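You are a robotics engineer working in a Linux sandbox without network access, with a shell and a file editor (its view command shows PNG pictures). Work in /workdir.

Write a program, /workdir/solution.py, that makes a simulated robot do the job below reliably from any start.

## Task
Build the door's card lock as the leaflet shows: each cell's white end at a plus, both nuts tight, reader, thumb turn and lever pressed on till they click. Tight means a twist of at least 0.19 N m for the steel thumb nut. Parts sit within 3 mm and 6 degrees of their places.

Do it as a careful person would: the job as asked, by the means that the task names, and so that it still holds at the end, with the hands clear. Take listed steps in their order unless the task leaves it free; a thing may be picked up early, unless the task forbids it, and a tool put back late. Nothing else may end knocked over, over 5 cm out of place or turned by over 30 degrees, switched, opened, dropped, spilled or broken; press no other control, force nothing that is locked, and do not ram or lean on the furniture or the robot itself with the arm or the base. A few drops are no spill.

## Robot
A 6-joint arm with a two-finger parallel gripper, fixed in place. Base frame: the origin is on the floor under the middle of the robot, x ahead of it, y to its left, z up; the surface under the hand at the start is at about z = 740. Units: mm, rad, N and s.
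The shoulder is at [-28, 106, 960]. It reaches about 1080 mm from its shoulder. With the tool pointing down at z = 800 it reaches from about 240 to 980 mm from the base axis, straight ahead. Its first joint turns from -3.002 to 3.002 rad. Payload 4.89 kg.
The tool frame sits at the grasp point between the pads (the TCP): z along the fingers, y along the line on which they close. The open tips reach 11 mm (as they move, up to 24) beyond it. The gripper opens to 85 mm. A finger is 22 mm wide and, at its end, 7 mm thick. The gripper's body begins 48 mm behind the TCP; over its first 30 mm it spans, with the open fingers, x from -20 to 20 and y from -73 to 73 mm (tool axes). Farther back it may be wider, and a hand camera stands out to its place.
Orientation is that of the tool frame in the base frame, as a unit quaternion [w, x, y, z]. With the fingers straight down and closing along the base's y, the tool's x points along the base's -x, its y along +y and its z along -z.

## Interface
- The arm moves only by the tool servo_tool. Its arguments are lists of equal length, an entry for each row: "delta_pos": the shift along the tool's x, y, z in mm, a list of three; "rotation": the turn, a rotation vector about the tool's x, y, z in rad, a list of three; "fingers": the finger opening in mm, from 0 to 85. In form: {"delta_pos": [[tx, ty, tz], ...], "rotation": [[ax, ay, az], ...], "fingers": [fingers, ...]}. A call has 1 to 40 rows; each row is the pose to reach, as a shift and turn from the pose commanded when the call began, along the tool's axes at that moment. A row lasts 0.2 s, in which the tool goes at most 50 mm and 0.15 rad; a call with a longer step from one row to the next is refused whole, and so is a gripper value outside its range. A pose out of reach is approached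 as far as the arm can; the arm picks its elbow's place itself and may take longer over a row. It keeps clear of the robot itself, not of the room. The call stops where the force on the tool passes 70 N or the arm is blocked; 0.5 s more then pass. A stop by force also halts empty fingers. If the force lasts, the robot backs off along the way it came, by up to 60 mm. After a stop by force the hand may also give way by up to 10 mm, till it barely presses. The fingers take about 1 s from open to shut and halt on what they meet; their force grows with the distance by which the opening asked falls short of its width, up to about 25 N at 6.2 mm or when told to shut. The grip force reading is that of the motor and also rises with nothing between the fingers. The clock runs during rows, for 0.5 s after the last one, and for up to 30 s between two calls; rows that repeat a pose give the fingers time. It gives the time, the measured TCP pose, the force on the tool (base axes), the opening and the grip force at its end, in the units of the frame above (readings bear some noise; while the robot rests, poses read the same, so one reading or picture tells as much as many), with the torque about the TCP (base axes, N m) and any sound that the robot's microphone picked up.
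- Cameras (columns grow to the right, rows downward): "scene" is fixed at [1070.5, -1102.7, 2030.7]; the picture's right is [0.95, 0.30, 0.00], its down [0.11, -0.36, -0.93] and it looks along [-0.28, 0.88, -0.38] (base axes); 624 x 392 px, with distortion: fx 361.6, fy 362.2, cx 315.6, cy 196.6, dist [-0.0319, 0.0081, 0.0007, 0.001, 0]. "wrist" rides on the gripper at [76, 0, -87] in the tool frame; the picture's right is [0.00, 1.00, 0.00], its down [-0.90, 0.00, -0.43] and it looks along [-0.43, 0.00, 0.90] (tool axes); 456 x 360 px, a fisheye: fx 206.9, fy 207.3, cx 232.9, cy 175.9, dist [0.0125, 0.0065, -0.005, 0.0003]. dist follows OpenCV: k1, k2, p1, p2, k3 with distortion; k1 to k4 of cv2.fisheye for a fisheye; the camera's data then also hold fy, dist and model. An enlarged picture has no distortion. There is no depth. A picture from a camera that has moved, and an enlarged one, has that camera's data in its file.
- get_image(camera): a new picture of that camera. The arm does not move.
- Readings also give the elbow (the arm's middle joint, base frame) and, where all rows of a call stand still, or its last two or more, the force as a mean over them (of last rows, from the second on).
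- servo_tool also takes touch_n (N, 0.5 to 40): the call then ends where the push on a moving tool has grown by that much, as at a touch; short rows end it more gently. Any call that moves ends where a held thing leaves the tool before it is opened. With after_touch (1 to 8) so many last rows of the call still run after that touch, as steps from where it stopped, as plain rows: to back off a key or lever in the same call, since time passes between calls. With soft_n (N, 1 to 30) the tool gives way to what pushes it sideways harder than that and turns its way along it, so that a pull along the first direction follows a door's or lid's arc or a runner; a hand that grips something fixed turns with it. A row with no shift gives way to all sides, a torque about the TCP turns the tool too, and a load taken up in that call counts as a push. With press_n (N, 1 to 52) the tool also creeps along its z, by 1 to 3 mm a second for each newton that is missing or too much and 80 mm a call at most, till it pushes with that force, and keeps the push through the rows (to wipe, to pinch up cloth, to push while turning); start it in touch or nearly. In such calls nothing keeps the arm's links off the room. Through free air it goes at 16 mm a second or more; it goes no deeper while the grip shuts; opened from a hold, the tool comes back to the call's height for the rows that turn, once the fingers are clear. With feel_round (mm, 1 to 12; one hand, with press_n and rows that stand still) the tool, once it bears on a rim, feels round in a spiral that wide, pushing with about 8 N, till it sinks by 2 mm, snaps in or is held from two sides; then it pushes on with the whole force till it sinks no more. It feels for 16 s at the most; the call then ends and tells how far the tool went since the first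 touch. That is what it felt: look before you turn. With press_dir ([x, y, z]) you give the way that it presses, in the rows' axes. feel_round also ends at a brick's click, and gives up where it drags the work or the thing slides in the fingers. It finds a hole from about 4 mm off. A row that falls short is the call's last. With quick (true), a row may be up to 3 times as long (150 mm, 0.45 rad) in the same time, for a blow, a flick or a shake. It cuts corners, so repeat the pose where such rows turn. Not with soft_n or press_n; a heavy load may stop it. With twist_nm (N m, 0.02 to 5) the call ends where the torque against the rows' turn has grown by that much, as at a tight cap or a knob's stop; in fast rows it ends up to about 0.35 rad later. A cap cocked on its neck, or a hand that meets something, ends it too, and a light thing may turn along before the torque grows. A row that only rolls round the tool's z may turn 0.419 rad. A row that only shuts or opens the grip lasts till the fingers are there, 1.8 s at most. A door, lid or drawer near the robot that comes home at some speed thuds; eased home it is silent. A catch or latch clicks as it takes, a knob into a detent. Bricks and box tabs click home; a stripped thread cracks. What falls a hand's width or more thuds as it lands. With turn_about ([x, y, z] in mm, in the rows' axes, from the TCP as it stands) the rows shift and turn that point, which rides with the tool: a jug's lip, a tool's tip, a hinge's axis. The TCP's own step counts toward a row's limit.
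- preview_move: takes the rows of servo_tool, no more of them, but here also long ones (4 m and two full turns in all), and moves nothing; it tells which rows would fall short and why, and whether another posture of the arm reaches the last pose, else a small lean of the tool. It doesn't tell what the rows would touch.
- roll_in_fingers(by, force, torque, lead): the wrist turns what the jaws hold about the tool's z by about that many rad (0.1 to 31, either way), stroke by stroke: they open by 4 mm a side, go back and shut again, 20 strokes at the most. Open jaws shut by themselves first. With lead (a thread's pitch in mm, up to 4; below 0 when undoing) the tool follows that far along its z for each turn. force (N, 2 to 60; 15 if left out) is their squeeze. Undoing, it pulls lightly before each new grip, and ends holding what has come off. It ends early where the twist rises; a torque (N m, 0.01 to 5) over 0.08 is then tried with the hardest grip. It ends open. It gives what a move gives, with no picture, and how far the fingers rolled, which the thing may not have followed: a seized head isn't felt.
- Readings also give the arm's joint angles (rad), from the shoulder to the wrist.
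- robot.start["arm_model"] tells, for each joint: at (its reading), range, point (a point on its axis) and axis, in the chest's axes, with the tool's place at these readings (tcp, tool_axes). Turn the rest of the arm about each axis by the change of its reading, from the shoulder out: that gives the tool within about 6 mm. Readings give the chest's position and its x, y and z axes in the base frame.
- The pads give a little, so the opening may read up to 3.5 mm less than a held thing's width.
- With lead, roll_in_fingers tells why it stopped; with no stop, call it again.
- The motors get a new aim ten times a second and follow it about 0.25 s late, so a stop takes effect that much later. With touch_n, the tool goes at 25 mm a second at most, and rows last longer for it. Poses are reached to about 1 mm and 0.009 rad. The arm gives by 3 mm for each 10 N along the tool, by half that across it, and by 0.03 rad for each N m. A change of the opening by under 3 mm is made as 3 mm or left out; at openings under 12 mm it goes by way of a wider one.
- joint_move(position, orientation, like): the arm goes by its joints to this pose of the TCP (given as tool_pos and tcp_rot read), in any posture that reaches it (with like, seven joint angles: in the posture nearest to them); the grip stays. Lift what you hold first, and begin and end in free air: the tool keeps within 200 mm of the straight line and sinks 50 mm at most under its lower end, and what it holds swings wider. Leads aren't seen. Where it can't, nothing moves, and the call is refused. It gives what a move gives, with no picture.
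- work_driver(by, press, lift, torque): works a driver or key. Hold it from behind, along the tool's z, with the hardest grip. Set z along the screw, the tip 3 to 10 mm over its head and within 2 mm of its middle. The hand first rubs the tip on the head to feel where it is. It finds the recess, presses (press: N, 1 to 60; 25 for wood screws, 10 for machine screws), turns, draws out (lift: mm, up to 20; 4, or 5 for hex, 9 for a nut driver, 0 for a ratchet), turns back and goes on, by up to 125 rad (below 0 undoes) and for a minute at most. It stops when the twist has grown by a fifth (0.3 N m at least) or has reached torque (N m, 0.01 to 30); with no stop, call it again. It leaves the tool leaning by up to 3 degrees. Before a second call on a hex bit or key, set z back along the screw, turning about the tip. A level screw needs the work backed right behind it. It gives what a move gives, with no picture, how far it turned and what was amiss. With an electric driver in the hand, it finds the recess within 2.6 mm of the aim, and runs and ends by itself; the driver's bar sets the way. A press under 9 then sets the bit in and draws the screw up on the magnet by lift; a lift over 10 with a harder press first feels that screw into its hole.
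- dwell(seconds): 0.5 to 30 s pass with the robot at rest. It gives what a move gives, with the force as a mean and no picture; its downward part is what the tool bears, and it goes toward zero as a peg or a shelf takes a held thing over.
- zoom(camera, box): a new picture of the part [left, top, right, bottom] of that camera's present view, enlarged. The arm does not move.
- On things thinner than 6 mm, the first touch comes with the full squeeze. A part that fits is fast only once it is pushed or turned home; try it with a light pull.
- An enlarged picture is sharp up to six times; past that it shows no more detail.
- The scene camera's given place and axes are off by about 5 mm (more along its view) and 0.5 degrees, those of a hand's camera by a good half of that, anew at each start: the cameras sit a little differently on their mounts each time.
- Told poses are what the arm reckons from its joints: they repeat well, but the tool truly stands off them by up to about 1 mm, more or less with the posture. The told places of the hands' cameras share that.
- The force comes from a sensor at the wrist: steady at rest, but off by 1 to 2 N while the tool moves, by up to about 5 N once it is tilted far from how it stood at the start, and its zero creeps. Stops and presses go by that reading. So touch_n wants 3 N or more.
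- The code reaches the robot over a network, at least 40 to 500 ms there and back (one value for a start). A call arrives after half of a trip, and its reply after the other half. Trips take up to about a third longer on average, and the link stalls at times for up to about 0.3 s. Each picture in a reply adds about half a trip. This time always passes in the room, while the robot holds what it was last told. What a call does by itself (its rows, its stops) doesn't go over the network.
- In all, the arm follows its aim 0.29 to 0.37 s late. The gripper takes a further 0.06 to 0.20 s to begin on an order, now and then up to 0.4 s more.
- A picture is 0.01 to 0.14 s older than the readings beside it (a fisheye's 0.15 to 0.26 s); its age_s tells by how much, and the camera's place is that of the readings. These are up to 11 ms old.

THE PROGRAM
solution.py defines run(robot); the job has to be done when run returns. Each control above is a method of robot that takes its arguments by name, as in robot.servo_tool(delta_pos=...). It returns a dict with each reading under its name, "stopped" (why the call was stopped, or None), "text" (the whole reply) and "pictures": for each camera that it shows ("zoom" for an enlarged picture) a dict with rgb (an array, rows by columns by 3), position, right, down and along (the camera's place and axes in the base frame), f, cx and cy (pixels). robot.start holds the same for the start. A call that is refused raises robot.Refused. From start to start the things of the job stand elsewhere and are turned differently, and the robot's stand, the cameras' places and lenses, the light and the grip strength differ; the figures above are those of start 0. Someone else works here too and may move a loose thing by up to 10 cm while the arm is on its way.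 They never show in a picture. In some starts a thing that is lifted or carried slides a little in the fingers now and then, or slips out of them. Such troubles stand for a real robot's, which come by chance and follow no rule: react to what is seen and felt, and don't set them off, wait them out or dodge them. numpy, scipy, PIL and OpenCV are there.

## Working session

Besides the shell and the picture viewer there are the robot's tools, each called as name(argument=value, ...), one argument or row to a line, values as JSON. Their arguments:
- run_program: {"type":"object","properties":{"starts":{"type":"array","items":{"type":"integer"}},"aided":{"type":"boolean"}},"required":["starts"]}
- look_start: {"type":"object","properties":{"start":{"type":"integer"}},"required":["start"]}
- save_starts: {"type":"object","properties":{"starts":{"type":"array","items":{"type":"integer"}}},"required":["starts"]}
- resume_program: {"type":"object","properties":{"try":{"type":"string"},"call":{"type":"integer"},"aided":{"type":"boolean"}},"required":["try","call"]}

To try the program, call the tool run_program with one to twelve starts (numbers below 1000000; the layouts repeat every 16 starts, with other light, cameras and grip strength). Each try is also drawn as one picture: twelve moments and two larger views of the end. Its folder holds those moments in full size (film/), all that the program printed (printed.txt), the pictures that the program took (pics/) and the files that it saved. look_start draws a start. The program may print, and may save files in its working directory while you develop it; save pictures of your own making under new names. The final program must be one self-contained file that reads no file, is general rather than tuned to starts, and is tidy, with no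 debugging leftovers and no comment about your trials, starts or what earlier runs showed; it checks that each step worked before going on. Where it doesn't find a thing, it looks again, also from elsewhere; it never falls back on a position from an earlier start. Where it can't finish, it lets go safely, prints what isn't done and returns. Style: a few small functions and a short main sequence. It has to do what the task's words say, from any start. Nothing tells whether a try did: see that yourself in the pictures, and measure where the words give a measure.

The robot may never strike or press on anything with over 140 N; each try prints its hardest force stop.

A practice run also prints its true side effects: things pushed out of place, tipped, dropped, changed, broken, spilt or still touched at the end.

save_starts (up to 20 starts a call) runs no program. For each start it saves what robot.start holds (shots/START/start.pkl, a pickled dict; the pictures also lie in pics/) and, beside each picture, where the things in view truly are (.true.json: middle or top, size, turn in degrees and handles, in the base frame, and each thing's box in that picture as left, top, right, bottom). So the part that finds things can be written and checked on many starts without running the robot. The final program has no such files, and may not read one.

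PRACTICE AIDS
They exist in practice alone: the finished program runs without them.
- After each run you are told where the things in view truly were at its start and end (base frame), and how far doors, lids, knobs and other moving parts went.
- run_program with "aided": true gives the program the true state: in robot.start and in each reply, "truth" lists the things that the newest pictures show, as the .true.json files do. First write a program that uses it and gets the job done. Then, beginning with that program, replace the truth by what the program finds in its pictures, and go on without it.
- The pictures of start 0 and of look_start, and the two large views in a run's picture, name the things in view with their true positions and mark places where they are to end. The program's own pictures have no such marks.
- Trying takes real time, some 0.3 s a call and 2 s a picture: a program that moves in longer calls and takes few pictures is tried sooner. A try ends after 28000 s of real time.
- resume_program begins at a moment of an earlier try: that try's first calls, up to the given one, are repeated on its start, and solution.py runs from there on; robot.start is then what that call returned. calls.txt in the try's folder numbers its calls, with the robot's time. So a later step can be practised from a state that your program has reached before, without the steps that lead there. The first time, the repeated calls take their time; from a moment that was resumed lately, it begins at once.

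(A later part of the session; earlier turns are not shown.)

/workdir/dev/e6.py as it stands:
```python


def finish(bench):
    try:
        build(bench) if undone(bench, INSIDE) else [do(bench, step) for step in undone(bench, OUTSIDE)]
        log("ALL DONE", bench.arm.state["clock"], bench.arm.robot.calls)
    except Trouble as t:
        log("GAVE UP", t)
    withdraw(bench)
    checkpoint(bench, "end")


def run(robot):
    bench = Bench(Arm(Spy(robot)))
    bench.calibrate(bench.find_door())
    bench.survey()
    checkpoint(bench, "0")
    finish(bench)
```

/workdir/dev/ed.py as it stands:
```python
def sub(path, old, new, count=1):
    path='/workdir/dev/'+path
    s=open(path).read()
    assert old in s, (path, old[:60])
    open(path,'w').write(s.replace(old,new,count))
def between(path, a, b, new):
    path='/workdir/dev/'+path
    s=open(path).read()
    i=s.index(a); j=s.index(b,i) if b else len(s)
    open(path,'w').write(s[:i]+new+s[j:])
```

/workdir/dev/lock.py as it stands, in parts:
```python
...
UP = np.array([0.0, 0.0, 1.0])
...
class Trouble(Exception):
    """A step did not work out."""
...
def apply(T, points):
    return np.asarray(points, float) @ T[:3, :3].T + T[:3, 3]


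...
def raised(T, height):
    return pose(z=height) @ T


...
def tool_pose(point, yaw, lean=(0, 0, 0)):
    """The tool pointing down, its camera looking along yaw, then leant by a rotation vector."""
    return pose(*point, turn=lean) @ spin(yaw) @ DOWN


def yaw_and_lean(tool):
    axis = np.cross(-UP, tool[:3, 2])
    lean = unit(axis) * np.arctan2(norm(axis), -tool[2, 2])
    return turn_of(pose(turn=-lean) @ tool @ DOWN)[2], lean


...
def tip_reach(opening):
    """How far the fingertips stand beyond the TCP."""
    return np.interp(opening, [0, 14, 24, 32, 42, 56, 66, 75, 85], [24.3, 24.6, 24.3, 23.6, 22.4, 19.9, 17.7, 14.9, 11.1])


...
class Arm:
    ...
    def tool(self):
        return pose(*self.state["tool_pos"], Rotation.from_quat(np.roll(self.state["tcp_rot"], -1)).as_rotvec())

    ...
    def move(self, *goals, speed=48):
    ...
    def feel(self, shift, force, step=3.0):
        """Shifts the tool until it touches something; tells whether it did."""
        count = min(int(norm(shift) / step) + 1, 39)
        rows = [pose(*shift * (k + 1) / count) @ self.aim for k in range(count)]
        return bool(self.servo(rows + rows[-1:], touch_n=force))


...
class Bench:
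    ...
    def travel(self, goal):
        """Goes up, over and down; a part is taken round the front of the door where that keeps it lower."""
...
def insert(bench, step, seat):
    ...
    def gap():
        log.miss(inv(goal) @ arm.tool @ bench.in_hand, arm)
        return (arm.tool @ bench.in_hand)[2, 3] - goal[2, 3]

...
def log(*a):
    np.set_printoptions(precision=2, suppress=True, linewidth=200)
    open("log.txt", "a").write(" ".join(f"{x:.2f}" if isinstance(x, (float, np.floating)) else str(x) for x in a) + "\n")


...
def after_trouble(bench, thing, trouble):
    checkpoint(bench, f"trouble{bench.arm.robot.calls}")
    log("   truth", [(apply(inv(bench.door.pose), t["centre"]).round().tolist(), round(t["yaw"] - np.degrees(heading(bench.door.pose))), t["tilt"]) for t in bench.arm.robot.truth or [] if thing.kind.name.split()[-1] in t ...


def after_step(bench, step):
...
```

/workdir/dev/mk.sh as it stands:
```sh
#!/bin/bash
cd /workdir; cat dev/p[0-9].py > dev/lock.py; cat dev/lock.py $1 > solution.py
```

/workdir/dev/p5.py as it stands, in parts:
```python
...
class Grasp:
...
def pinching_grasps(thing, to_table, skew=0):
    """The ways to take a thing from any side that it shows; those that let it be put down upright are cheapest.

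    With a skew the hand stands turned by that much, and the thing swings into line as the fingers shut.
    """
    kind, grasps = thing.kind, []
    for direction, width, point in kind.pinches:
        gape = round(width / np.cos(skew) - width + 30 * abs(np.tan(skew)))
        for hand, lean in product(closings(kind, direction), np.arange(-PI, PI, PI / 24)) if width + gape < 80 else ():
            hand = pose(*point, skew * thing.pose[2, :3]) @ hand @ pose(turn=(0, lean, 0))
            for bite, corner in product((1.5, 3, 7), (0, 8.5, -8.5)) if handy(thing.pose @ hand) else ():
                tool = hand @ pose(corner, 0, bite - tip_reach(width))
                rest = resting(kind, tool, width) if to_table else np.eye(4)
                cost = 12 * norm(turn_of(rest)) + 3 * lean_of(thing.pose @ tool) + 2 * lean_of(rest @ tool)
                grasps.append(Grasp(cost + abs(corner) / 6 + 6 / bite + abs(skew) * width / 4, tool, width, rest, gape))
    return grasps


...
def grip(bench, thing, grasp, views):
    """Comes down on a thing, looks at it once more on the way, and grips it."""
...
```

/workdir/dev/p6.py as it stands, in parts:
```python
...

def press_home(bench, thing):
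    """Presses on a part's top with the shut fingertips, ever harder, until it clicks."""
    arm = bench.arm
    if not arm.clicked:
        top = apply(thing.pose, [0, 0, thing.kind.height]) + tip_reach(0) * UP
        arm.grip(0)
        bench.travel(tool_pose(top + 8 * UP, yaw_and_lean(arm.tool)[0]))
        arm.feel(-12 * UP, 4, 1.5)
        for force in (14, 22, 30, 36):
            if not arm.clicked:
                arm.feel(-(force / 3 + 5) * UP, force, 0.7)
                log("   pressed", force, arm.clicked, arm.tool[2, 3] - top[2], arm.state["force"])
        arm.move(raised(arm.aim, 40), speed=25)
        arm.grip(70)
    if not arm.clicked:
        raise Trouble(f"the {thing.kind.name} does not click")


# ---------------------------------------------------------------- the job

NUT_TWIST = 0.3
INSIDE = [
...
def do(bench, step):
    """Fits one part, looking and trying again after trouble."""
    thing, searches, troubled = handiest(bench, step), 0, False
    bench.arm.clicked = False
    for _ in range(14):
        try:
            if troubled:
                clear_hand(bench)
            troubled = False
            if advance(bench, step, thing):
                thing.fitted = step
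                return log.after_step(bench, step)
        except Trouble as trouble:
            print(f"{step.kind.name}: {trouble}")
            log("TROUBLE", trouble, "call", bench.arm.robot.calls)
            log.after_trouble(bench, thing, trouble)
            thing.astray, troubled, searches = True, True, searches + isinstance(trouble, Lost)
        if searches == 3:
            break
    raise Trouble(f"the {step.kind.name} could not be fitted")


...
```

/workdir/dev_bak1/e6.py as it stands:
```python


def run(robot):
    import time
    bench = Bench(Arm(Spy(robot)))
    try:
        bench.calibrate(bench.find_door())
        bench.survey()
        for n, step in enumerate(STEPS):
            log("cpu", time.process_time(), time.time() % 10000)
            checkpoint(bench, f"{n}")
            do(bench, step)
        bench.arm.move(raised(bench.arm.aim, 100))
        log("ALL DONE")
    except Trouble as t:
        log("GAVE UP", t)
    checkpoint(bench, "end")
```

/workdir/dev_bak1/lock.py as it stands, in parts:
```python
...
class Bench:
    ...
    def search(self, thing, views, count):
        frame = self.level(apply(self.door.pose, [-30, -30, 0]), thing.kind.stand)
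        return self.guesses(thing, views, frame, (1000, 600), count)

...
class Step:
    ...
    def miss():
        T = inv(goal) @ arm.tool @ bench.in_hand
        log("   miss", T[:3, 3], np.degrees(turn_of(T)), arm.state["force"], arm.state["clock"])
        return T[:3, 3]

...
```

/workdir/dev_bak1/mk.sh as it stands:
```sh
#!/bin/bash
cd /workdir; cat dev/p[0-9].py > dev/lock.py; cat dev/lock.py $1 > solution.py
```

```bash
cd /workdir/dev; cat ed.py; python - <<'E'
from ed import *
sub('p5.py','''                grasps.append(Grasp(cost + abs(corner) / 6 + 6 / bite + abs(skew) * width / 4, tool, width, rest, gape))
''','''                cost += abs(corner) / 6 + 6 / bite + abs(skew) * width / 4 + (0 if to_table else norm(point[:2]) / 4)
                grasps.append(Grasp(cost, tool, width, rest, gape))
''')
between('p6.py','def press_home','# ---------------------------------------------------------------- the job','''def press_home(bench, thing):
    """Presses on a part's top with the shut fingertips, ever harder, until it clicks."""
    arm = bench.arm
    if not arm.clicked:
        top = apply(thing.pose, [0, 0, thing.kind.height]) + tip_reach(0) * UP
        arm.grip(0)
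        bench.travel(tool_pose(top + 12 * UP, yaw_and_lean(arm.tool)[0]))
        if not arm.feel(-18 * UP, 4, 1.5) or arm.tool[2, 3] > top[2] + 4:
            raise Trouble(f"the {thing.kind.name} does not stand on its place")
        log("   top", arm.tool[2, 3] - top[2])
        for more in (14, 10, 10):
            if not arm.clicked:
                arm.feel(-(more / 3 + 5) * UP, more, 0.7)
                log("   pressed", more, arm.clicked, arm.tool[2, 3] - top[2], arm.state["force"])
        arm.move(raised(arm.aim, 40), speed=25)
        arm.grip(70)
    if not arm.clicked:
        raise Trouble(f"the {thing.kind.name} does not click")


''')
E
cd ..; grep -h -B1 -A3 "pressed 14" runs/034*/log.txt | grep -E "pressed" | cut -c1-80 | head -50; for s in 2 14 32 33; do grep -E "touch_n', (14|22)" -B1 runs/034_start$s/texts.txt | cut -c1-110; done | head -40
```

```text
def sub(path, old, new, count=1):
    path='/workdir/dev/'+path
    s=open(path).read()
    assert old in s, (path, old[:60])
    open(path,'w').write(s.replace(old,new,count))
def between(path, a, b, new):
    path='/workdir/dev/'+path
    s=open(path).read()
    i=s.index(a); j=s.index(b,i) if b else len(s)
    open(path,'w').write(s[:i]+new+s[j:])
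   pressed 14 True -2.45 [-0.1, 0.1, 0.9]
   pressed 14 False 0.04 [0.0, 0.0, 1.1]
   pressed 22 True -1.16 [-4.6, -2.3, 21.5]
   pressed 14 True -1.06 [-0.6, -0.3, 1.4]
   pressed 14 True -1.59 [0.3, 0.1, 0.9]
   pressed 14 False -0.10 [-0.5, 0.3, 2.0]
   pressed 22 True -1.00 [-2.6, -0.3, 3.4]
   pressed 14 True -0.82 [-0.3, 0.0, 1.4]
   pressed 14 True -1.48 [0.2, 0.5, 0.9]
   pressed 14 False 0.11 [0.0, 0.5, 1.7]
   pressed 22 True -1.19 [-3.6, -2.1, 22.1]
   pressed 14 True -2.74 [0.0, 0.6, 0.6]
   pressed 14 True -1.32 [0.4, 1.1, 1.1]
   pressed 14 False -0.33 [0.3, 1.3, 1.8]
   pressed 22 True -1.43 [-4.6, 2.6, 23.0]
   pressed 14 True -0.88 [0.4, 0.8, 1.4]
   pressed 14 True -1.70 [-0.6, 0.4, 1.2]
   pressed 14 False -0.39 [-0.6, -0.1, 1.7]
   pressed 22 True -1.59 [-4.5, -2.4, 22.7]
   pressed 14 True -0.28 [-0.7, -0.5, 0.3]
   pressed 14 True -1.24 [0.4, 1.7, 1.5]
   pressed 14 False 0.26 [-0.3, 1.3, 3.6]
   pressed 22 True -1.04 [-4.4, -0.8, 22.6]
   pressed 14 True 0.33 [-0.1, 0.8, 1.0]
   pressed 14 True -2.12 [-0.1, -0.1, 1.4]
   pressed 14 False -0.16 [-0.3, 0.6, 1.6]
   pressed 22 True -1.06 [-2.9, -2.4, 22.3]
   pressed 14 True -1.08 [-0.5, 0.0, 0.4]
   pressed 14 True -1.81 [0.0, -0.4, 2.3]
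   pressed 14 False -0.10 [-0.4, -0.3, 3.4]
   pressed 22 True -1.30 [-0.2, -0.2, 4.5]
   pressed 14 True -0.91 [0.6, 0.4, 2.9]
   pressed 14 True -1.43 [-0.5, 0.0, 0.4]
   pressed 14 False -0.12 [0.0, 0.1, 2.1]
   pressed 22 True -1.42 [-1.1, -0.4, 3.5]
   pressed 14 True -2.22 [-0.6, -0.1, 0.9]
   pressed 14 True -1.50 [0.6, 0.1, 0.8]
   pressed 14 False 0.34 [0.5, 0.4, 1.2]
   pressed 22 True -0.96 [0.2, 0.2, 1.9]
   pressed 14 False 7.09 [1.1, 1.8, 13.6]
   pressed 22 False 5.59 [3.3, 4.0, 32.5]
   pressed 14 True -1.12 [0.1, 0.4, 0.9]
393 servo_tool [('touch_n', 4)] [610.9, 542.6, 844.9] [0.3, 0.2, 2.1] [0.01, -0.05, 0.0] 0.0 stopped in row 10
394 servo_tool [('touch_n', 14)] [610.8, 543.0, 843.7] [0.3, 0.1, 0.9] [0.05, -0.04, 0.0] 0.0 heard: snap | st
--
419 servo_tool [('touch_n', 4)] [750.2, 402.2, 862.0] [-0.4, 0.0, 1.4] [0.06, -0.1, -0.01] 0.0 stopped in row 
420 servo_tool [('touch_n', 14)] [750.7, 402.4, 862.0] [-0.5, 0.3, 2.0] [0.07, -0.11, -0.03] 0.0 stopped in ro
421 servo_tool [('touch_n', 22)] [750.7, 402.6, 861.1] [-2.6, -0.3, 3.4] [0.01, -0.12, 0.0] 0.0 heard: snap | 
--
444 servo_tool [('touch_n', 4)] [715.4, 437.9, 886.3] [-1.2, 0.0, 2.4] [0.0, -0.2, 0.01] 0.0 stopped in row 9:
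445 servo_tool [('touch_n', 14)] [716.0, 438.3, 884.2] [-0.3, 0.0, 1.4] [0.05, -0.11, 0.01] 0.0 heard: snap | 
384 servo_tool [('touch_n', 4)] [645.4, 577.1, 845.0] [0.0, 0.2, 0.9] [0.01, -0.01, 0.02] 0.0 stopped in row 1
385 servo_tool [('touch_n', 14)] [645.5, 577.2, 843.6] [-0.1, 0.1, 0.9] [0.04, -0.04, 0.01] 0.0 heard: snap | 
--
410 servo_tool [('touch_n', 4)] [786.4, 438.3, 862.1] [-0.1, -0.3, 0.5] [0.04, -0.02, 0.02] 0.0 stopped in row
411 servo_tool [('touch_n', 14)] [786.3, 438.4, 862.0] [0.0, 0.0, 1.1] [0.02, -0.02, 0.02] 0.0 stopped in row 
412 servo_tool [('touch_n', 22)] [786.3, 438.3, 860.8] [-4.6, -2.3, 21.5] [-0.03, 0.16, 0.01] 0.0 heard: snap
--
435 servo_tool [('touch_n', 4)] [749.6, 473.1, 886.4] [-0.8, -0.1, 1.7] [-0.02, -0.08, 0.01] 0.0 stopped in ro
436 servo_tool [('touch_n', 14)] [750.8, 474.4, 883.9] [-0.6, -0.3, 1.4] [0.12, -0.09, 0.0] 0.0 heard: snap | 
435 servo_tool [('touch_n', 4)] [574.4, 649.4, 845.5] [-0.1, 0.2, 0.4] [-0.02, 0.01, -0.01] 0.0 stopped in row
436 servo_tool [('touch_n', 14)] [574.6, 649.6, 844.2] [0.2, 0.5, 0.9] [-0.08, 0.08, -0.01] 0.0 heard: snap | 
--
461 servo_tool [('touch_n', 4)] [715.0, 509.3, 862.6] [0.3, 0.0, 0.9] [0.01, 0.08, -0.01] 0.0 stopped in row 8
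462 servo_tool [('touch_n', 14)] [715.1, 509.4, 862.6] [0.0, 0.5, 1.7] [-0.04, -0.01, -0.02] 0.0 stopped in ro
463 servo_tool [('touch_n', 22)] [715.1, 509.1, 861.3] [-3.6, -2.1, 22.1] [-0.12, 0.22, -0.01] 0.0 heard: snap
--
488 servo_tool [('touch_n', 4)] [680.2, 545.0, 886.9] [0.0, -0.5, 1.3] [0.04, 0.03, -0.02] 0.0 stopped in row 
489 servo_tool [('touch_n', 14)] [681.4, 546.3, 884.5] [0.0, 0.6, 0.6] [-0.04, 0.0, -0.02] 0.0 heard: snap | s
485 servo_tool [('touch_n', 4)] [865.7, 101.9, 845.7] [0.6, 1.2, 1.4] [-0.15, 0.1, 0.0] 0.0 stopped in row 10:
486 servo_tool [('touch_n', 14)] [865.3, 102.0, 844.5] [0.4, 1.1, 1.1] [-0.16, 0.05, -0.01] 0.0 heard: snap | 
--
509 servo_tool [('touch_n', 4)] [866.1, -96.0, 862.7] [0.2, 0.8, 1.0] [-0.1, 0.03, 0.0] 0.0 stopped in row 9: 
510 servo_tool [('touch_n', 14)] [866.2, -96.1, 862.7] [0.3, 1.3, 1.8] [-0.15, 0.05, -0.02] 0.0 stopped in row
511 servo_tool [('touch_n', 22)] [866.0, -96.4, 861.6] [-4.6, 2.6, 23.0] [-0.15, 0.24, -0.03] 0.0 heard: snap
--
535 servo_tool [('touch_n', 4)] [865.0, -46.5, 887.0] [-0.6, 0.6, 2.2] [-0.09, -0.09, -0.01] 0.0 stopped in ro
536 servo_tool [('touch_n', 14)] [865.8, -46.2, 885.1] [0.4, 0.8, 1.4] [-0.11, -0.07, -0.02] 0.0 heard: snap |
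```

```bash
cd /workdir/dev; python - <<'E'
from ed import *
sub('p6.py','''        for more in (14, 10, 10):
            if not arm.clicked:
                arm.feel(-(more / 3 + 5) * UP, more, 0.7)
                log("   pressed", more, arm.clicked, arm.tool[2, 3] - top[2], arm.state["force"])
''','''        for force in (14, 22, 30, 36):
            if not arm.clicked:
                arm.feel(-(force / 3 + 5) * UP, np.clip(force - arm.state["force"][2], 4, force), 0.7)
                log("   pressed", force, arm.clicked, arm.tool[2, 3] - top[2], arm.state["force"])
''')
E
cat > strip.py <<'E'
"""p1..p6 without the dev lines -> final.py"""
import re,ast
src="".join(open(f"/workdir/dev/p{k}.py").read() for k in range(1,7))
out=[]
for l in src.split("\n"):
    s=l.strip()
    if s.startswith(("log(","log.miss(","log.after_trouble(")): continue
    l=l.replace("return log.after_step(bench, step)","return")
    out.append(l)
src="\n".join(out)
assert not re.search(r"(?<![.\w])log[.(]",src)
ast.parse(src)
open("/workdir/dev/final.py","w").write(src)
print(len(out),"lines; long:",[(i+1,len(l)) for i,l in enumerate(out) if len(l)>130])
E
python strip.py; python -m pyflakes final.py 2>&1 | head
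```

```text
1455 lines; long: [(261, 138), (631, 133), (706, 131), (857, 133), (1231, 134)]
python3.13: No module named pyflakes
```

```bash
cd /workdir; dev/mk.sh dev/e6.py
```

```text
(no output)
```

run_program(
  starts=[51,54,55,56,61,63,60,49,53,48,57,58],
  aided=true,
)

```text
start 51: the program ran to its end; ended at 1798 s after 491 calls; force stops 0; side effects: none; picture: runs/035_start51/film.png
truly, at the start (base frame, mm): short spindle middle [943.0, 314.0, 777.0], turned -47.0 degrees; spring cassette middle [739.0, 221.0, 746.0], turned -10.0 degrees; clutch motor middle [654.0, 351.0, 750.0], turned -84.0 degrees; circuit board middle [365.0, 439.0, 746.0], turned 141.0 degrees; cell holder middle [392.0, 569.0, 745.0], turned 14.0 degrees; green cell middle [581.0, 828.0, 747.0], turned -76.0 degrees; green cell middle [421.0, 667.0, 747.0], turned 97.0 degrees; green cell middle [512.0, 783.0, 747.0], turned 83.0 degrees; green cell middle [567.0, 749.0, 747.0], turned -58.0 degrees; lock cover middle [543.0, 332.0, 754.0], turned -43.0 degrees; nylon bush middle [412.0, 348.0, 744.0], turned 69.0 degrees; steel thumb nut middle [509.0, 500.0, 747.0], turned -139.0 degrees; steel thumb nut middle [559.0, 461.0, 747.0], turned -104.0 degrees; card reader middle [684.0, 142.0, 747.0], turned 42.0 degrees; thumb turn middle [701.0, 291.0, 754.0], turned 50.0 degrees; lever handle middle [937.0, 245.0, 791.0], turned -47.0 degrees
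truly, at the end (base frame, mm): lock cover middle [676.0, 477.0, 795.0], turned -45.0 degrees; nylon bush middle [715.0, 437.0, 813.0], turned 23.0 degrees; steel thumb nut middle [572.0, 581.0, 816.0], turned 13.0 degrees; steel thumb nut middle [779.0, 374.0, 816.0], turned -136.0 degrees; card reader middle [611.0, 542.0, 813.0], turned -45.0 degrees; thumb turn middle [750.0, 402.0, 823.0], turned -45.0 degrees; lever handle middle [679.0, 402.0, 839.0], turned -45.0 degrees; leaflet middle [823.0, 625.0, 873.0], turned -45.0 degrees; spindle block middle [914.0, 284.0, 767.0], turned -47.0 degrees; cell rest middle [484.0, 682.0, 744.0], turned -45.0 degrees
clutch motor: the clutch motor is not where it was
cell: stopped in row 26: the held thing left the tool; the commanded pose is now the measured one
thumb nut: stopped in row 12: the held thing left the tool; the commanded pose is now the measured one
card reader: stopped in row 14: the held thing left the tool; the commanded pose is now the measured one

start 54: the program ran to its end; ended at 1684 s after 503 calls; force stops 0; side effects: none; picture: runs/035_start54/film.png
truly, at the start (base frame, mm): long spindle middle [202.0, -752.0, 783.0], turned -122.0 degrees; short spindle middle [180.0, -789.0, 777.0], turned -122.0 degrees; spring cassette middle [109.0, -682.0, 746.0], turned -108.0 degrees; clutch motor middle [251.0, -844.0, 750.0], turned -125.0 degrees; circuit board middle [517.0, -186.0, 746.0], turned -123.0 degrees; cell holder middle [440.0, -297.0, 745.0], turned -176.0 degrees; green cell middle [759.0, -463.0, 747.0], turned -123.0 degrees; green cell middle [669.0, -502.0, 747.0], turned -146.0 degrees; green cell middle [637.0, -454.0, 747.0], turned -6.0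 degrees; green cell middle [537.0, -417.0, 751.0], turned -45.0 degrees; lock cover middle [204.0, -414.0, 754.0], turned -128.0 degrees; nylon bush middle [477.0, -375.0, 744.0], turned -54.0 degrees; steel thumb nut middle [368.0, -393.0, 747.0], turned -158.0 degrees; steel thumb nut middle [282.0, -482.0, 747.0], turned 86.0 degrees; card reader middle [-24.0, -619.0, 747.0], turned 36.0 degrees; thumb turn middle [229.0, -542.0, 754.0], turned 131.0 degrees
truly, at the end (base frame, mm): lock cover middle [371.0, -570.0, 795.0], turned -135.0 degrees; nylon bush middle [331.0, -609.0, 813.0], turned -121.0 degrees; steel thumb nut middle [474.0, -466.0, 816.0], turned -135.0 degrees; steel thumb nut middle [268.0, -672.0, 816.0], turned 82.0 degrees; card reader middle [436.0, -505.0, 813.0], turned -135.0 degrees; thumb turn middle [296.0, -644.0, 823.0], turned 45.0 degrees; lever handle middle [296.0, -573.0, 839.0], turned -135.0 degrees; leaflet middle [519.0, -717.0, 873.0], turned -135.0 degrees; spindle block middle [143.0, -769.0, 767.0], turned -122.0 degrees; cell rest middle [576.0, -378.0, 744.0], turned -135.0 degrees
cell: stopped in row 31: the held thing left the tool; the commanded pose is now the measured one
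short spindle: it does not sit in its place
nylon bush: stopped in row 6: the held thing left the tool; the commanded pose is now the measured one

start 55: the program ran to its end; ended at 1464 s after 423 calls; force stops 0; side effects: none; picture: runs/035_start55/film.png
truly, at the start (base frame, mm): long spindle middle [694.0, -336.0, 783.0], turned -81.0 degrees; spring cassette middle [530.0, -405.0, 746.0], turned 114.0 degrees; clutch motor middle [533.0, -283.0, 750.0], turned 72.0 degrees; circuit board middle [508.0, 255.0, 746.0], turned -172.0 degrees; cell holder middle [503.0, 151.0, 745.0], turned 75.0 degrees; green cell middle [651.0, 199.0, 747.0], turned -55.0 degrees; green cell middle [809.0, 199.0, 747.0], turned 26.0 degrees; green cell middle [714.0, 93.0, 747.0], turned -180.0 degrees; lock cover middle [495.0, -71.0, 754.0], turned -88.0 degrees; nylon bush middle [584.0, 145.0, 744.0], turned -75.0 degrees; steel thumb nut middle [628.0, 72.0, 747.0], turned 137.0 degrees; steel thumb nut middle [600.0, -125.0, 747.0], turned -66.0 degrees; card reader middle [448.0, -413.0, 747.0], turned -87.0 degrees; thumb turn middle [611.0, -253.0, 754.0], turned 83.0 degrees; lever handle middle [657.0, -432.0, 791.0], turned -81.0 degrees; spindle block middle [661.0, -387.0, 767.0], turned -81.0 degrees
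truly, at the end (base frame, mm): lock cover middle [716.0, -91.0, 795.0], turned -90.0 degrees; nylon bush middle [715.0, -146.0, 813.0], turned -112.0 degrees; steel thumb nut middle [715.0, -236.0, 816.0], turned 87.0 degrees; steel thumb nut middle [715.0, 56.0, 816.0], turned -72.0 degrees; card reader middle [716.0, 1.0, 813.0], turned -90.0 degrees; thumb turn middle [715.0, -196.0, 823.0], turned -90.0 degrees; lever handle middle [664.0, -146.0, 839.0], turned -90.0 degrees; leaflet middle [924.0, -90.0, 873.0], turned -90.0 degrees; spindle block middle [661.0, -387.0, 767.0], turned -81.0 degrees; cell rest middle [724.0, 205.0, 744.0], turned -82.0 degrees

start 56: the program ran to its end; ended at 1042 s after 309 calls; force stops 0; side effects: none; picture: runs/035_start56/film.png
truly, at the start (base frame, mm): long spindle middle [758.0, 295.0, 783.0], turned -30.0 degrees; spring cassette middle [475.0, 406.0, 746.0], turned 87.0 degrees; clutch motor middle [658.0, 288.0, 750.0], turned -111.0 degrees; circuit board middle [219.0, 520.0, 746.0], turned -169.0 degrees; cell holder middle [340.0, 590.0, 745.0], turned 58.0 degrees; green cell middle [555.0, 807.0, 747.0], turned 73.0 degrees; green cell middle [556.0, 721.0, 747.0], turned 54.0 degrees; green cell middle [434.0, 658.0, 751.0], turned 48.0 degrees; green cell middle [462.0, 633.0, 751.0], turned 48.0 degrees; lock cover middle [394.0, 355.0, 754.0], turned 137.0 degrees; nylon bush middle [396.0, 473.0, 744.0], turned 1.0 degrees; steel thumb nut middle [419.0, 571.0, 747.0], turned -75.0 degrees; steel thumb nut middle [454.0, 495.0, 747.0], turned 162.0 degrees; card reader middle [686.0, 93.0, 747.0], turned -141.0 degrees; thumb turn middle [548.0, 349.0, 754.0], turned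 -119.0 degrees; lever handle middle [810.0, 206.0, 791.0], turned -30.0 degrees
truly, at the end (base frame, mm): long spindle middle [644.0, 437.0, 797.0], turned 45.0 degrees; short spindle middle [680.0, 402.0, 791.0], turned 45.0 degrees; spring cassette middle [475.0, 406.0, 746.0], turned 87.0 degrees; clutch motor middle [672.0, 191.0, 750.0], turned -180.0 degrees; circuit board middle [219.0, 520.0, 746.0], turned -169.0 degrees; cell holder middle [340.0, 590.0, 745.0], turned 58.0 degrees; lock cover middle [394.0, 355.0, 754.0], turned 137.0 degrees; nylon bush middle [396.0, 473.0, 744.0], turned 1.0 degrees; steel thumb nut middle [454.0, 495.0, 747.0], turned 162.0 degrees; card reader middle [686.0, 93.0, 747.0], turned -141.0 degrees; thumb turn middle [548.0, 349.0, 754.0], turned -119.0 degrees; lever handle middle [810.0, 206.0, 791.0], turned -30.0 degrees; spindle block middle [777.0, 237.0, 767.0], turned -30.0 degrees; body wash bottle middle [894.0, 60.0, 804.0], turned -44.0 degrees; conditioner bottle middle [986.0, 138.0, 804.0], turned -37.0 degrees; lotion bottle middle [993.0, 39.0, 804.0], turned -51.0 degrees

start 61: the program ran to its end; ended at 1507 s after 455 calls; force stops 0; side effects: none; picture: runs/035_start61/film.png
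truly, at the start (base frame, mm): long spindle middle [804.0, -246.0, 783.0], turned -82.0 degrees; short spindle middle [809.0, -289.0, 777.0], turned -82.0 degrees; spring cassette middle [633.0, -251.0, 746.0], turned 91.0 degrees; clutch motor middle [556.0, -260.0, 750.0], turned 169.0 degrees; circuit board middle [617.0, 362.0, 746.0], turned 176.0 degrees; cell holder middle [535.0, 211.0, 745.0], turned 159.0 degrees; green cell middle [630.0, 243.0, 747.0], turned 57.0 degrees; green cell middle [806.0, 265.0, 751.0], turned 11.0 degrees; green cell middle [723.0, 217.0, 747.0], turned 125.0 degrees; lock cover middle [548.0, -46.0, 754.0], turned -82.0 degrees; steel thumb nut middle [667.0, 115.0, 747.0], turned -72.0 degrees; steel thumb nut middle [648.0, -63.0, 747.0], turned 93.0 degrees; card reader middle [587.0, -355.0, 747.0], turned -157.0 degrees; thumb turn middle [684.0, -121.0, 754.0], turned 42.0 degrees; lever handle middle [765.0, -341.0, 791.0], turned -82.0 degrees; spindle block middle [769.0, -296.0, 767.0], turned -82.0 degrees
truly, at the end (base frame, mm): lock cover middle [765.0, -40.0, 795.0], turned -90.0 degrees; nylon bush middle [765.0, -96.0, 813.0], turned 117.0 degrees; steel thumb nut middle [765.0, -186.0, 816.0], turned -92.0 degrees; steel thumb nut middle [765.0, 106.0, 816.0], turned 116.0 degrees; card reader middle [765.0, 52.0, 813.0], turned 90.0 degrees; thumb turn middle [765.0, -146.0, 823.0], turned 91.0 degrees; lever handle middle [714.0, -96.0, 839.0], turned -90.0 degrees; leaflet middle [974.0, -40.0, 873.0], turned -90.0 degrees; spindle block middle [769.0, -296.0, 767.0], turned -82.0 degrees; cell rest middle [809.0, 248.0, 744.0], turned -79.0 degrees
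cell: the cell is not where it was

start 63: the program ran to its end; ended at 2285 s after 633 calls; force stops 0; side effects: none; picture: runs/035_start63/film.png
truly, at the start (base frame, mm): long spindle middle [757.0, 251.0, 783.0], turned -58.0 degrees; spring cassette middle [795.0, 69.0, 746.0], turned -60.0 degrees; clutch motor middle [522.0, 136.0, 750.0], turned -143.0 degrees; circuit board middle [196.0, 480.0, 746.0], turned -92.0 degrees; cell holder middle [337.0, 739.0, 745.0], turned 12.0 degrees; green cell middle [324.0, 556.0, 747.0], turned 59.0 degrees; green cell middle [282.0, 607.0, 747.0], turned -124.0 degrees; green cell middle [438.0, 594.0, 751.0], turned 44.0 degrees; green cell middle [503.0, 710.0, 747.0], turned -126.0 degrees; lock cover middle [397.0, 314.0, 754.0], turned -43.0 degrees; nylon bush middle [571.0, 275.0, 744.0], turned -12.0 degrees; steel thumb nut middle [364.0, 482.0, 747.0], turned -161.0 degrees; steel thumb nut middle [476.0, 414.0, 747.0], turned 88.0 degrees; card reader middle [672.0, 60.0, 747.0], turned 126.0 degrees; thumb turn middle [561.0, 198.0, 754.0], turned -165.0 degrees; lever handle middle [760.0, 148.0, 791.0], turned -58.0 degrees
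truly, at the end (base frame, mm): lock cover middle [605.0, 407.0, 795.0], turned -45.0 degrees; nylon bush middle [644.0, 367.0, 813.0], turned -52.0 degrees; steel thumb nut middle [501.0, 510.0, 816.0], turned 167.0 degrees; steel thumb nut middle [708.0, 303.0, 816.0], turned -54.0 degrees; card reader middle [540.0, 472.0, 813.0], turned 135.0 degrees; thumb turn middle [680.0, 332.0, 823.0], turned 135.0 degrees; lever handle middle [608.0, 331.0, 839.0], turned -45.0 degrees; leaflet middle [782.0, 502.0, 873.0], turned -47.0 degrees; spindle block middle [746.0, 192.0, 767.0], turned -58.0 degrees; cell rest middle [427.0, 607.0, 744.0], turned -46.0 degrees
clutch motor: the clutch motor is not where it was
cell holder: stopped in row 6: the held thing left the tool; the commanded pose is now the measured one
cell holder: stopped in row 22: the held thing left the tool; the commanded pose is now the measured one
cell holder: it does not sit in its place
cell: it does not sit in its place
cell: it does not sit in its place
cell: stopped in row 3: the held thing left the tool; the commanded pose is now the measured one
thumb nut: stopped in row 22: the held thing left the tool; the commanded pose is now the measured one
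thumb turn: stopped in row 9: the held thing left the tool; the commanded pose is now the measured one
thumb turn: stopped in row 23: the held thing left the tool; the commanded pose is now the measured one

start 60: the program ran to its end; ended at 1671 s after 433 calls; force stops 0; side effects: none; picture: runs/035_start60/film.png
truly, at the start (base frame, mm): long spindle middle [902.0, 411.0, 783.0], turned -43.0 degrees; spring cassette middle [851.0, 245.0, 746.0], turned -51.0 degrees; clutch motor middle [769.0, 212.0, 750.0], turned 154.0 degrees; circuit board middle [369.0, 578.0, 746.0], turned 122.0 degrees; cell holder middle [298.0, 677.0, 745.0], turned 109.0 degrees; green cell middle [401.0, 845.0, 747.0], turned -61.0 degrees; green cell middle [471.0, 812.0, 747.0], turned -130.0 degrees; green cell middle [461.0, 706.0, 751.0], turned 45.0 degrees; green cell middle [521.0, 716.0, 749.0], turned 39.0 degrees; lock cover middle [536.0, 302.0, 754.0], turned -48.0 degrees; nylon bush middle [630.0, 341.0, 744.0], turned -82.0 degrees; steel thumb nut middle [510.0, 443.0, 747.0], turned -12.0 degrees; steel thumb nut middle [564.0, 386.0, 747.0], turned 169.0 degrees; card reader middle [701.0, 96.0, 747.0], turned -41.0 degrees; thumb turn middle [684.0, 287.0, 754.0], turned -87.0 degrees; lever handle middle [932.0, 313.0, 791.0], turned -43.0 degrees
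truly, at the end (base frame, mm): lock cover middle [640.0, 513.0, 795.0], turned -45.0 degrees; nylon bush middle [679.0, 473.0, 813.0], turned -120.0 degrees; steel thumb nut middle [743.0, 409.0, 816.0], turned 13.0 degrees; steel thumb nut middle [537.0, 616.0, 816.0], turned -166.0 degrees; card reader middle [575.0, 578.0, 813.0], turned -45.0 degrees; thumb turn middle [715.0, 438.0, 823.0], turned -44.0 degrees; lever handle middle [643.0, 437.0, 839.0], turned -45.0 degrees; leaflet middle [783.0, 662.0, 873.0], turned -44.0 degrees; spindle block middle [907.0, 351.0, 767.0], turned -43.0 degrees; cell rest middle [449.0, 718.0, 744.0], turned -45.0 degrees
clutch motor: the clutch motor is not where it was

start 49: the program ran to its end; ended at 1795 s after 490 calls; force stops 0; side effects: none; picture: runs/035_start49/film.png
truly, at the start (base frame, mm): spring cassette middle [981.0, -300.0, 746.0], turned -25.0 degrees; clutch motor middle [595.0, -348.0, 750.0], turned -160.0 degrees; circuit board middle [618.0, 245.0, 746.0], turned 126.0 degrees; cell holder middle [747.0, 248.0, 745.0], turned -137.0 degrees; green cell middle [951.0, 381.0, 747.0], turned -80.0 degrees; lock cover middle [636.0, -83.0, 754.0], turned -94.0 degrees; steel thumb nut middle [775.0, 156.0, 747.0], turned 119.0 degrees; steel thumb nut middle [719.0, 31.0, 747.0], turned -166.0 degrees; card reader middle [687.0, -332.0, 747.0], turned -126.0 degrees; lever handle middle [832.0, -292.0, 791.0], turned -97.0 degrees
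truly, at the end (base frame, mm): lock cover middle [866.0, 10.0, 795.0], turned -90.0 degrees; nylon bush middle [865.0, -45.0, 813.0], turned -167.0 degrees; steel thumb nut middle [865.0, -136.0, 816.0], turned 87.0 degrees; steel thumb nut middle [865.0, 156.0, 816.0], turned -125.0 degrees; card reader middle [865.0, 102.0, 813.0], turned 90.0 degrees; thumb turn middle [865.0, -96.0, 823.0], turned -90.0 degrees; lever handle middle [814.0, -46.0, 839.0], turned -90.0 degrees; leaflet middle [1082.0, -9.0, 873.0], turned -89.0 degrees; spindle block middle [847.0, -249.0, 767.0], turned -97.0 degrees; cell rest middle [862.0, 311.0, 744.0], turned -103.0 degrees

start 53: the program crashed; ended at 1482 s after 423 calls; force stops 0; side effects: none; picture: runs/035_start53/film.png
truly, at the start (base frame, mm): spring cassette middle [992.0, 403.0, 746.0], turned 98.0 degrees; clutch motor middle [692.0, 363.0, 750.0], turned 65.0 degrees; circuit board middle [472.0, 623.0, 746.0], turned 40.0 degrees; cell holder middle [581.0, 849.0, 745.0], turned 74.0 degrees; green cell middle [472.0, 765.0, 751.0], turned 45.0 degrees; green cell middle [385.0, 606.0, 747.0], turned -105.0 degrees; lock cover middle [498.0, 404.0, 754.0], turned -45.0 degrees; nylon bush middle [799.0, 252.0, 744.0], turned -48.0 degrees; steel thumb nut middle [530.0, 549.0, 747.0], turned -90.0 degrees; steel thumb nut middle [673.0, 443.0, 747.0], turned 32.0 degrees; card reader middle [736.0, 170.0, 747.0], turned 6.0 degrees; thumb turn middle [632.0, 395.0, 754.0], turned -89.0 degrees; lever handle middle [880.0, 323.0, 791.0], turned -41.0 degrees; spindle block middle [853.0, 359.0, 767.0], turned -41.0 degrees; body wash bottle middle [965.0, 131.0, 804.0],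 turned -44.0 degrees
truly, at the end (base frame, mm): long spindle middle [715.0, 508.0, 797.0], turned -45.0 degrees; short spindle middle [750.0, 473.0, 791.0], turned 45.0 degrees; spring cassette middle [715.0, 508.0, 796.0], turned 45.0 degrees; clutch motor middle [684.0, 540.0, 793.0], turned -45.0 degrees; circuit board middle [656.0, 568.0, 799.0], turned -45.0 degrees; cell holder middle [610.0, 613.0, 788.0], turned -45.0 degrees; green cell middle [630.0, 594.0, 793.0], turned -135.0 degrees; green cell middle [591.0, 632.0, 793.0], turned 46.0 degrees; green cell middle [603.0, 620.0, 793.0], turned -135.0 degrees; green cell middle [616.0, 607.0, 793.0], turned 45.0 degrees; lock cover middle [597.0, 475.0, 771.0], turned -40.0 degrees; nylon bush middle [799.0, 252.0, 744.0], turned -48.0 degrees; steel thumb nut middle [530.0, 549.0, 747.0], turned -90.0 degrees; steel thumb nut middle [675.0, 446.0, 747.0], turned 35.0 degrees; card reader middle [736.0, 170.0, 747.0], turned 6.0 degrees; thumb turn middle [632.0, 395.0, 754.0], turned -89.0 degrees
lock cover: stopped in row 18: the held thing left the tool; the commanded pose is now the measured one
lock cover: there is no way to take the lock cover
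lock cover: there is no way to take the lock cover
lock cover: there is no way to take the lock cover
lock cover: there is no way to take the lock cover
lock cover: there is no way to take the lock cover
lock cover: there is no way to take the lock cover
lock cover: there is no way to take the lock cover
lock cover: there is no way to take the lock cover
lock cover: there is no way to take the lock cover
lock cover: there is no way to take the lock cover
lock cover: there is no way to take the lock cover
lock cover: there is no way to take the lock cover
lock cover: there is no way to take the lock cover
Traceback (most recent call last):
  File "solution.py", line 1594, in run
    finish(bench)
    ~~~~~~^^^^^^^
  File "solution.py", line 1585, in finish
    withdraw(bench)
    ~~~~~~~~^^^^^^^
  File "solution.py", line 1464, in withdraw
    bench.arm.grip(min(85, max(bench.arm.opening, bench.arm.state["grip_width"] + 6)))
    ~~~~~~~~~~~~~~^^^^^^^^^^^^^^^^^^^^^^^^^^^^^^^^^^^^^^^^^^^^^^^^^^^^^^^^^^^^^^^^^^^^
  File "solution.py", line 666, in grip
    self.servo([self.aim] * 3)
    ~~~~~~~~~~^^^^^^^^^^^^^^^^
  File "solution.py", line 589, in servo
    stopped = self.call("servo_tool", delta_pos=[T[:3, 3].tolist() for T in steps],
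  File "solution.py", line 578, in call
    self.state = getattr(self.robot, control)(**arguments)
                 ~~~~~~~~~~~~~~~~~~~~~~~~~~~~^^^^^^^^^^^^^
  File "solution.py", line 1497, in call
    raise DevAbort()
<run_path>.DevAbort

start 48: the program ran to its end; ended at 3158 s after 890 calls; force stops 0; side effects: none; picture: runs/035_start48/film.png
truly, at the start (base frame, mm): long spindle middle [839.0, 435.0, 783.0], turned -40.0 degrees; spring cassette middle [783.0, 263.0, 746.0], turned -88.0 degrees; clutch motor middle [646.0, 400.0, 750.0], turned -65.0 degrees; circuit board middle [236.0, 605.0, 746.0], turned -135.0 degrees; cell holder middle [282.0, 666.0, 745.0], turned 112.0 degrees; green cell middle [358.0, 904.0, 747.0], turned 16.0 degrees; green cell middle [354.0, 809.0, 747.0], turned 123.0 degrees; green cell middle [570.0, 846.0, 747.0], turned 82.0 degrees; green cell middle [502.0, 734.0, 750.0], turned 111.0 degrees; lock cover middle [437.0, 435.0, 754.0], turned -43.0 degrees; nylon bush middle [497.0, 591.0, 744.0], turned 138.0 degrees; steel thumb nut middle [438.0, 693.0, 747.0], turned -41.0 degrees; steel thumb nut middle [506.0, 524.0, 747.0], turned -12.0 degrees; card reader middle [698.0, 182.0, 747.0], turned -118.0 degrees; thumb turn middle [544.0, 440.0, 754.0], turned 69.0 degrees; lever handle middle [875.0, 339.0, 791.0], turned -40.0 degrees
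truly, at the end (base frame, mm): long spindle middle [672.0, 402.0, 744.0], turned -45.0 degrees; short spindle middle [715.0, 508.0, 791.0], turned -46.0 degrees; spring cassette middle [679.0, 544.0, 796.0], turned -135.0 degrees; clutch motor middle [649.0, 575.0, 793.0], turned 135.0 degrees; circuit board middle [620.0, 603.0, 799.0], turned 135.0 degrees; cell holder middle [575.0, 648.0, 788.0], turned -45.0 degrees; green cell middle [568.0, 655.0, 793.0], turned -135.0 degrees; green cell middle [555.0, 668.0, 793.0], turned 45.0 degrees; green cell middle [582.0, 642.0, 793.0], turned 45.0 degrees; green cell middle [594.0, 629.0, 793.0], turned -135.0 degrees; lock cover middle [437.0, 435.0, 754.0], turned -43.0 degrees; nylon bush middle [497.0, 591.0, 744.0], turned 138.0 degrees; steel thumb nut middle [438.0, 693.0, 747.0], turned -41.0 degrees; steel thumb nut middle [506.0, 524.0, 747.0], turned -12.0 degrees; card reader middle [698.0, 182.0, 747.0], turned -118.0 degrees; thumb turn middle [544.0, 440.0, 754.0], turned 69.0 degrees
short spindle: there is no way to take the short spindle
spring cassette: the arm cannot get there
spring cassette: the spring cassette does not go into its place
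spring cassette: the spring cassette does not go into its place
spring cassette: the spring cassette does not go into its place
spring cassette: the spring cassette does not go into its place
spring cassette: the spring cassette does not go into its place
spring cassette: it does not sit in its place
spring cassette: the fingers met something beside the spring cassette
cell: stopped in row 8: the held thing left the tool; the commanded pose is now the measured one
long spindle: it does not sit in its place
long spindle: stopped in row 5: the held thing left the tool; the commanded pose is now the measured one
long spindle: there is no way to take the long spindle
long spindle: there is no way to take the long spindle
long spindle: there is no way to take the long spindle
long spindle: there is no way to take the long spindle
long spindle: there is no way to take the long spindle
long spindle: there is no way to take the long spindle
long spindle: there is no way to take the long spindle
long spindle: there is no way to take the long spindle
long spindle: there is no way to take the long spindle
long spindle: there is no way to take the long spindle
long spindle: there is no way to take the long spindle

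start 57: the program ran to its end; ended at 1506 s after 436 calls; force stops 0; side effects: none; picture: runs/035_start57/film.png
truly, at the start (base frame, mm): long spindle middle [891.0, 345.0, 783.0], turned -47.0 degrees; spring cassette middle [775.0, 223.0, 746.0], turned 112.0 degrees; clutch motor middle [930.0, 163.0, 750.0], turned 60.0 degrees; circuit board middle [302.0, 640.0, 746.0], turned -28.0 degrees; cell holder middle [432.0, 545.0, 745.0], turned 35.0 degrees; green cell middle [537.0, 778.0, 747.0], turned 29.0 degrees; green cell middle [402.0, 658.0, 747.0], turned -25.0 degrees; green cell middle [459.0, 601.0, 747.0], turned 103.0 degrees; lock cover middle [498.0, 324.0, 754.0], turned -39.0 degrees; nylon bush middle [665.0, 104.0, 744.0], turned -35.0 degrees; steel thumb nut middle [484.0, 460.0, 747.0], turned 121.0 degrees; steel thumb nut middle [610.0, 363.0, 747.0], turned 76.0 degrees; card reader middle [810.0, 127.0, 747.0], turned 77.0 degrees; thumb turn middle [693.0, 280.0, 754.0], turned 130.0 degrees; lever handle middle [915.0, 245.0, 791.0], turned -47.0 degrees
truly, at the end (base frame, mm): lock cover middle [676.0, 477.0, 795.0], turned -45.0 degrees; nylon bush middle [715.0, 437.0, 813.0], turned -74.0 degrees; steel thumb nut middle [779.0, 374.0, 816.0], turned 133.0 degrees; steel thumb nut middle [572.0, 581.0, 816.0], turned 103.0 degrees; card reader middle [611.0, 542.0, 813.0], turned -45.0 degrees; thumb turn middle [750.0, 402.0, 823.0], turned -45.0 degrees; lever handle middle [679.0, 402.0, 839.0], turned -45.0 degrees; leaflet middle [819.0, 631.0, 873.0], turned -46.0 degrees; spindle block middle [892.0, 284.0, 767.0], turned -47.0 degrees; cell rest middle [484.0, 682.0, 744.0], turned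 -45.0 degrees
cell: stopped in row 17: the held thing left the tool; the commanded pose is now the measured one

start 58: the program ran to its end; ended at 2315 s after 545 calls; force stops 0; side effects: none; picture: runs/035_start58/film.png
truly, at the start (base frame, mm): spring cassette middle [594.0, 339.0, 746.0], turned -20.0 degrees; circuit board middle [205.0, 621.0, 746.0], turned -102.0 degrees; cell holder middle [231.0, 739.0, 745.0], turned 97.0 degrees; green cell middle [369.0, 678.0, 747.0], turned -101.0 degrees; green cell middle [422.0, 870.0, 747.0], turned -116.0 degrees; green cell middle [529.0, 901.0, 747.0], turned 145.0 degrees; lock cover middle [368.0, 437.0, 754.0], turned 130.0 degrees; nylon bush middle [462.0, 464.0, 744.0], turned 52.0 degrees; steel thumb nut middle [360.0, 582.0, 747.0], turned 174.0 degrees; steel thumb nut middle [465.0, 544.0, 747.0], turned 98.0 degrees; card reader middle [697.0, 274.0, 747.0], turned -32.0 degrees; thumb turn middle [553.0, 427.0, 754.0], turned 48.0 degrees; lever handle middle [833.0, 337.0, 791.0], turned -35.0 degrees
truly, at the end (base frame, mm): long spindle middle [644.0, 508.0, 797.0], turned -45.0 degrees; short spindle middle [825.0, 405.0, 777.0], turned -35.0 degrees; spring cassette middle [594.0, 339.0, 746.0], turned -20.0 degrees; clutch motor middle [700.0, 562.0, 750.0], turned 127.0 degrees; circuit board middle [205.0, 621.0, 746.0], turned -102.0 degrees; cell holder middle [231.0, 739.0, 745.0], turned 97.0 degrees; green cell middle [369.0, 678.0, 747.0], turned -101.0 degrees; green cell middle [422.0, 870.0, 747.0], turned -116.0 degrees; green cell middle [529.0, 901.0, 747.0], turned 145.0 degrees; green cell middle [502.0, 706.0, 747.0], turned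 37.0 degrees; lock cover middle [368.0, 437.0, 754.0], turned 130.0 degrees; nylon bush middle [462.0, 464.0, 744.0], turned 52.0 degrees; steel thumb nut middle [360.0, 582.0, 747.0], turned 174.0 degrees; steel thumb nut middle [465.0, 544.0, 747.0], turned 98.0 degrees; card reader middle [697.0, 274.0, 747.0], turned -32.0 degrees; thumb turn middle [553.0, 427.0, 754.0], turned 48.0 degrees
short spindle: the short spindle is not in the fingers
short spindle: there is no way to take the short spindle
short spindle: there is no way to take the short spindle
short spindle: there is no way to take the short spindle
short spindle: there is no way to take the short spindle
short spindle: there is no way to take the short spindle
short spindle: there is no way to take the short spindle
short spindle: the short spindle was not found
short spindle: there is no way to take the short spindle
short spindle: there is no way to take the short spindle
short spindle: there is no way to take the short spindle
short spindle: there is no way to take the short spindle
short spindle: there is no way to take the short spindle
short spindle: there is no way to take the short spindle
```

```bash
cd /workdir; grep -v resid runs/035_start56/log.txt | grep -vE "^   (miss|hold|drift)" | cut -c1-170 | sed -n '1,75p'
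```

```text
door 0.00 0.69 0.23 [391.78 352.88 787.85]
door 0.00 0.63 0.80 [601.56 478.33 791.25]
calib 0.89 [604.76 477.39 789.5 ] [ 0.   -0.   -0.79] [-2.58  1.28  2.42] [ 1.15  1.82 -4.28]
survey lock cover 0.98 [ -62.11 -235.01  -50.08]
survey card reader 0.90 [ 329.28 -214.16  -50.  ]
survey cell holder 0.48 [-297.77    6.75  -49.98]
survey lever 0.62 [350.73 -97.31 -19.98]
inspect lever 0.48 0.62 [-0.38 -2.87 -0.04]
   again 0.48 0.62 [-0.38 -2.87 -0.04]
leads [array([336., -44., -28.])]
examine lever 0.73 [810.26 206.48 790.38] door [336.9  -46.06   0.87] tilt 0.14
survey spring cassette 0.87 [ -40.9  -141.63  -50.02]
survey circuit board 0.95 [-303.23 -242.17  -50.  ]
survey clutch motor 0.76 [171.65 -96.   -50.01]
survey nylon bush 1.00 [-144.2  -149.95  -50.  ]
survey thumb nut 0.85 [-118.78  -93.36  -50.  ]
survey thumb nut 0.80 [-197.17  -65.15  -49.99]
survey thumb turn 0.60 [  50.8  -130.14  -50.01]
survey cell 0.92 [-206.7   137.92  -50.01]
survey cell 0.89 [-268.6   198.92  -50.  ]
survey cell 0.70 [-246.94    6.54  -50.  ]
survey cell 0.56 [-210.02    8.39  -49.99]
CHECKPOINT 0 call 51
inspect long spindle 0.84 0.89 [-0.11  0.11  0.29]
grasp [ 0.    0.   58.47] width 8 lean 0.00 then 0.00 rest 0.00 cost 0.00 open 17
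pregrasp long spindle 0.89 [ 0.09 -0.26  0.09] z 6.14 tilt 0.02
   grip 8.10 8 [-0.2, 0.0, 0.7] [ 0.09  0.09 -1.09]
   height 0.96
   verify long spindle 0.86 [0.24 0.48 0.15] [ 0.61 -0.22 -0.72] 0.21 
TRUTH long spindle [ 0.3 -0.8 -0. ] yaw 90 tilt 0
cpu 122.49 5526.30
CHECKPOINT 1 call 69
inspect short spindle 0.89 0.93 [ 0.14 -0.4   0.23]
grasp [ 0.    0.   58.43] width 6 lean 0.00 then 0.00 rest 0.00 cost 0.00 open 15
pregrasp short spindle 0.94 [ 0.06 -0.07  0.18] z 6.16 tilt 0.03
   grip 5.90 6 [0.2, -0.1, 0.5] [ 0.21  0.49 -0.21]
   height 0.36
   verify short spindle 0.92 [-0.03 -0.33  1.39] [-0.25 -0.59  0.41] 1.44 
TRUTH short spindle [ 0.5 -0.   0.5] yaw 90 tilt 0
cpu 125.92 5573.75
CHECKPOINT 2 call 87
inspect clutch motor 0.90 0.95 [-0.1   0.08  0.12]
SHIFT clutch motor [ 250.46 -155.08  -50.  ]
grasp [ 0.    0.   25.64] width 40 lean 0.00 then 0.00 rest 0.00 cost 0.86 open 49
pregrasp clutch motor 0.94 [-0.01 -0.03  0.12] z 0.24 tilt 0.04
   grip 40.00 40 [-0.4, -0.4, 0.2] [ 0.23 -0.89  0.28]
examine clutch motor 0.91 [672.98 190.53 750.12] door [ 251.16 -154.47  -39.38] tilt 1.00
SHIFT clutch motor [ 250.46 -155.08  -50.  ]
grasp [ 0.    0.   25.64] width 40 lean 0.00 then 0.00 rest 0.00 cost 0.86 open 49
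pregrasp clutch motor 0.83 [ 0.04  0.07 -0.16] z 0.25 tilt 0.16
   grip 40.00 40 [0.3, -0.3, 0.5] [-0.72  0.07 -0.61]
examine clutch motor 0.91 [671.98 190.94 749.96] door [ 250.16 -154.89  -39.54] tilt 0.14
SHIFT clutch motor [ 250.46 -155.08  -50.  ]
grasp [ 0.   -0.   25.64] width 40 lean 0.00 then 0.00 rest 0.00 cost 0.86 open 49
pregrasp clutch motor 0.83 [-0.04  0.03 -0.14] z 0.20 tilt 0.25
   grip 40.00 40 [0.3, 0.3, 0.3] [-0.4   0.58 -0.16]
examine clutch motor 0.91 [671.39 191.28 749.74] door [ 249.51 -155.06  -39.77] tilt 1.04
SHIFT clutch motor [ 250.46 -155.08  -50.  ]
grasp [ 0.   -0.   25.64] width 40 lean 0.00 then 0.00 rest 0.00 cost 0.87 open 49
pregrasp clutch motor 0.93 [-0.04  0.02  0.16] z 0.23 tilt 0.14
   grip 40.00 40 [-0.1, -0.6, 1.0] [-0.03  0.02 -0.23]
examine clutch motor 0.85 [671.84 190.44 749.42] door [ 250.42 -155.34  -40.08] tilt 0.28
SHIFT clutch motor [ 250.46 -155.08  -50.  ]
grasp [ 0.    0.   25.64] width 40 lean 0.00 then 0.00 rest 0.00 cost 0.86 open 49
pregrasp clutch motor 0.83 [0.03 0.09 0.03] z -0.01 tilt 0.24
   grip 40.00 40 [0.5, -0.9, 0.7] [-0.32 -0.17  0.13]
examine clutch motor 0.89 [671.96 190.33 749.87] door [ 250.58 -155.33  -39.63] tilt 0.42
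SHIFT clutch motor [ 250.46 -155.08  -50.  ]
grasp [ 0.   -0.   25.64] width 40 lean 0.00 then 0.00 rest 0.00 cost 0.87 open 49
pregrasp clutch motor 0.96 [0.04 0.1  0.09] z 0.37 tilt 0.07
   grip 40.00 40 [0.6, -0.9, 1.0] [-0.28  0.35  0.11]
examine clutch motor 0.84 [671.19 190.49 749.92] door [ 249.93 -155.76  -39.58] tilt 4.92
SHIFT clutch motor [ 250.46 -155.08  -50.  ]
grasp [ 0.    0.   25.64] width 40 lean 0.09 then 0.00 rest 0.00 cost 1.12 open 49
pregrasp clutch motor 0.94 [ 1.49 -0.15 -0.02] z 0.25 tilt 0.24
```

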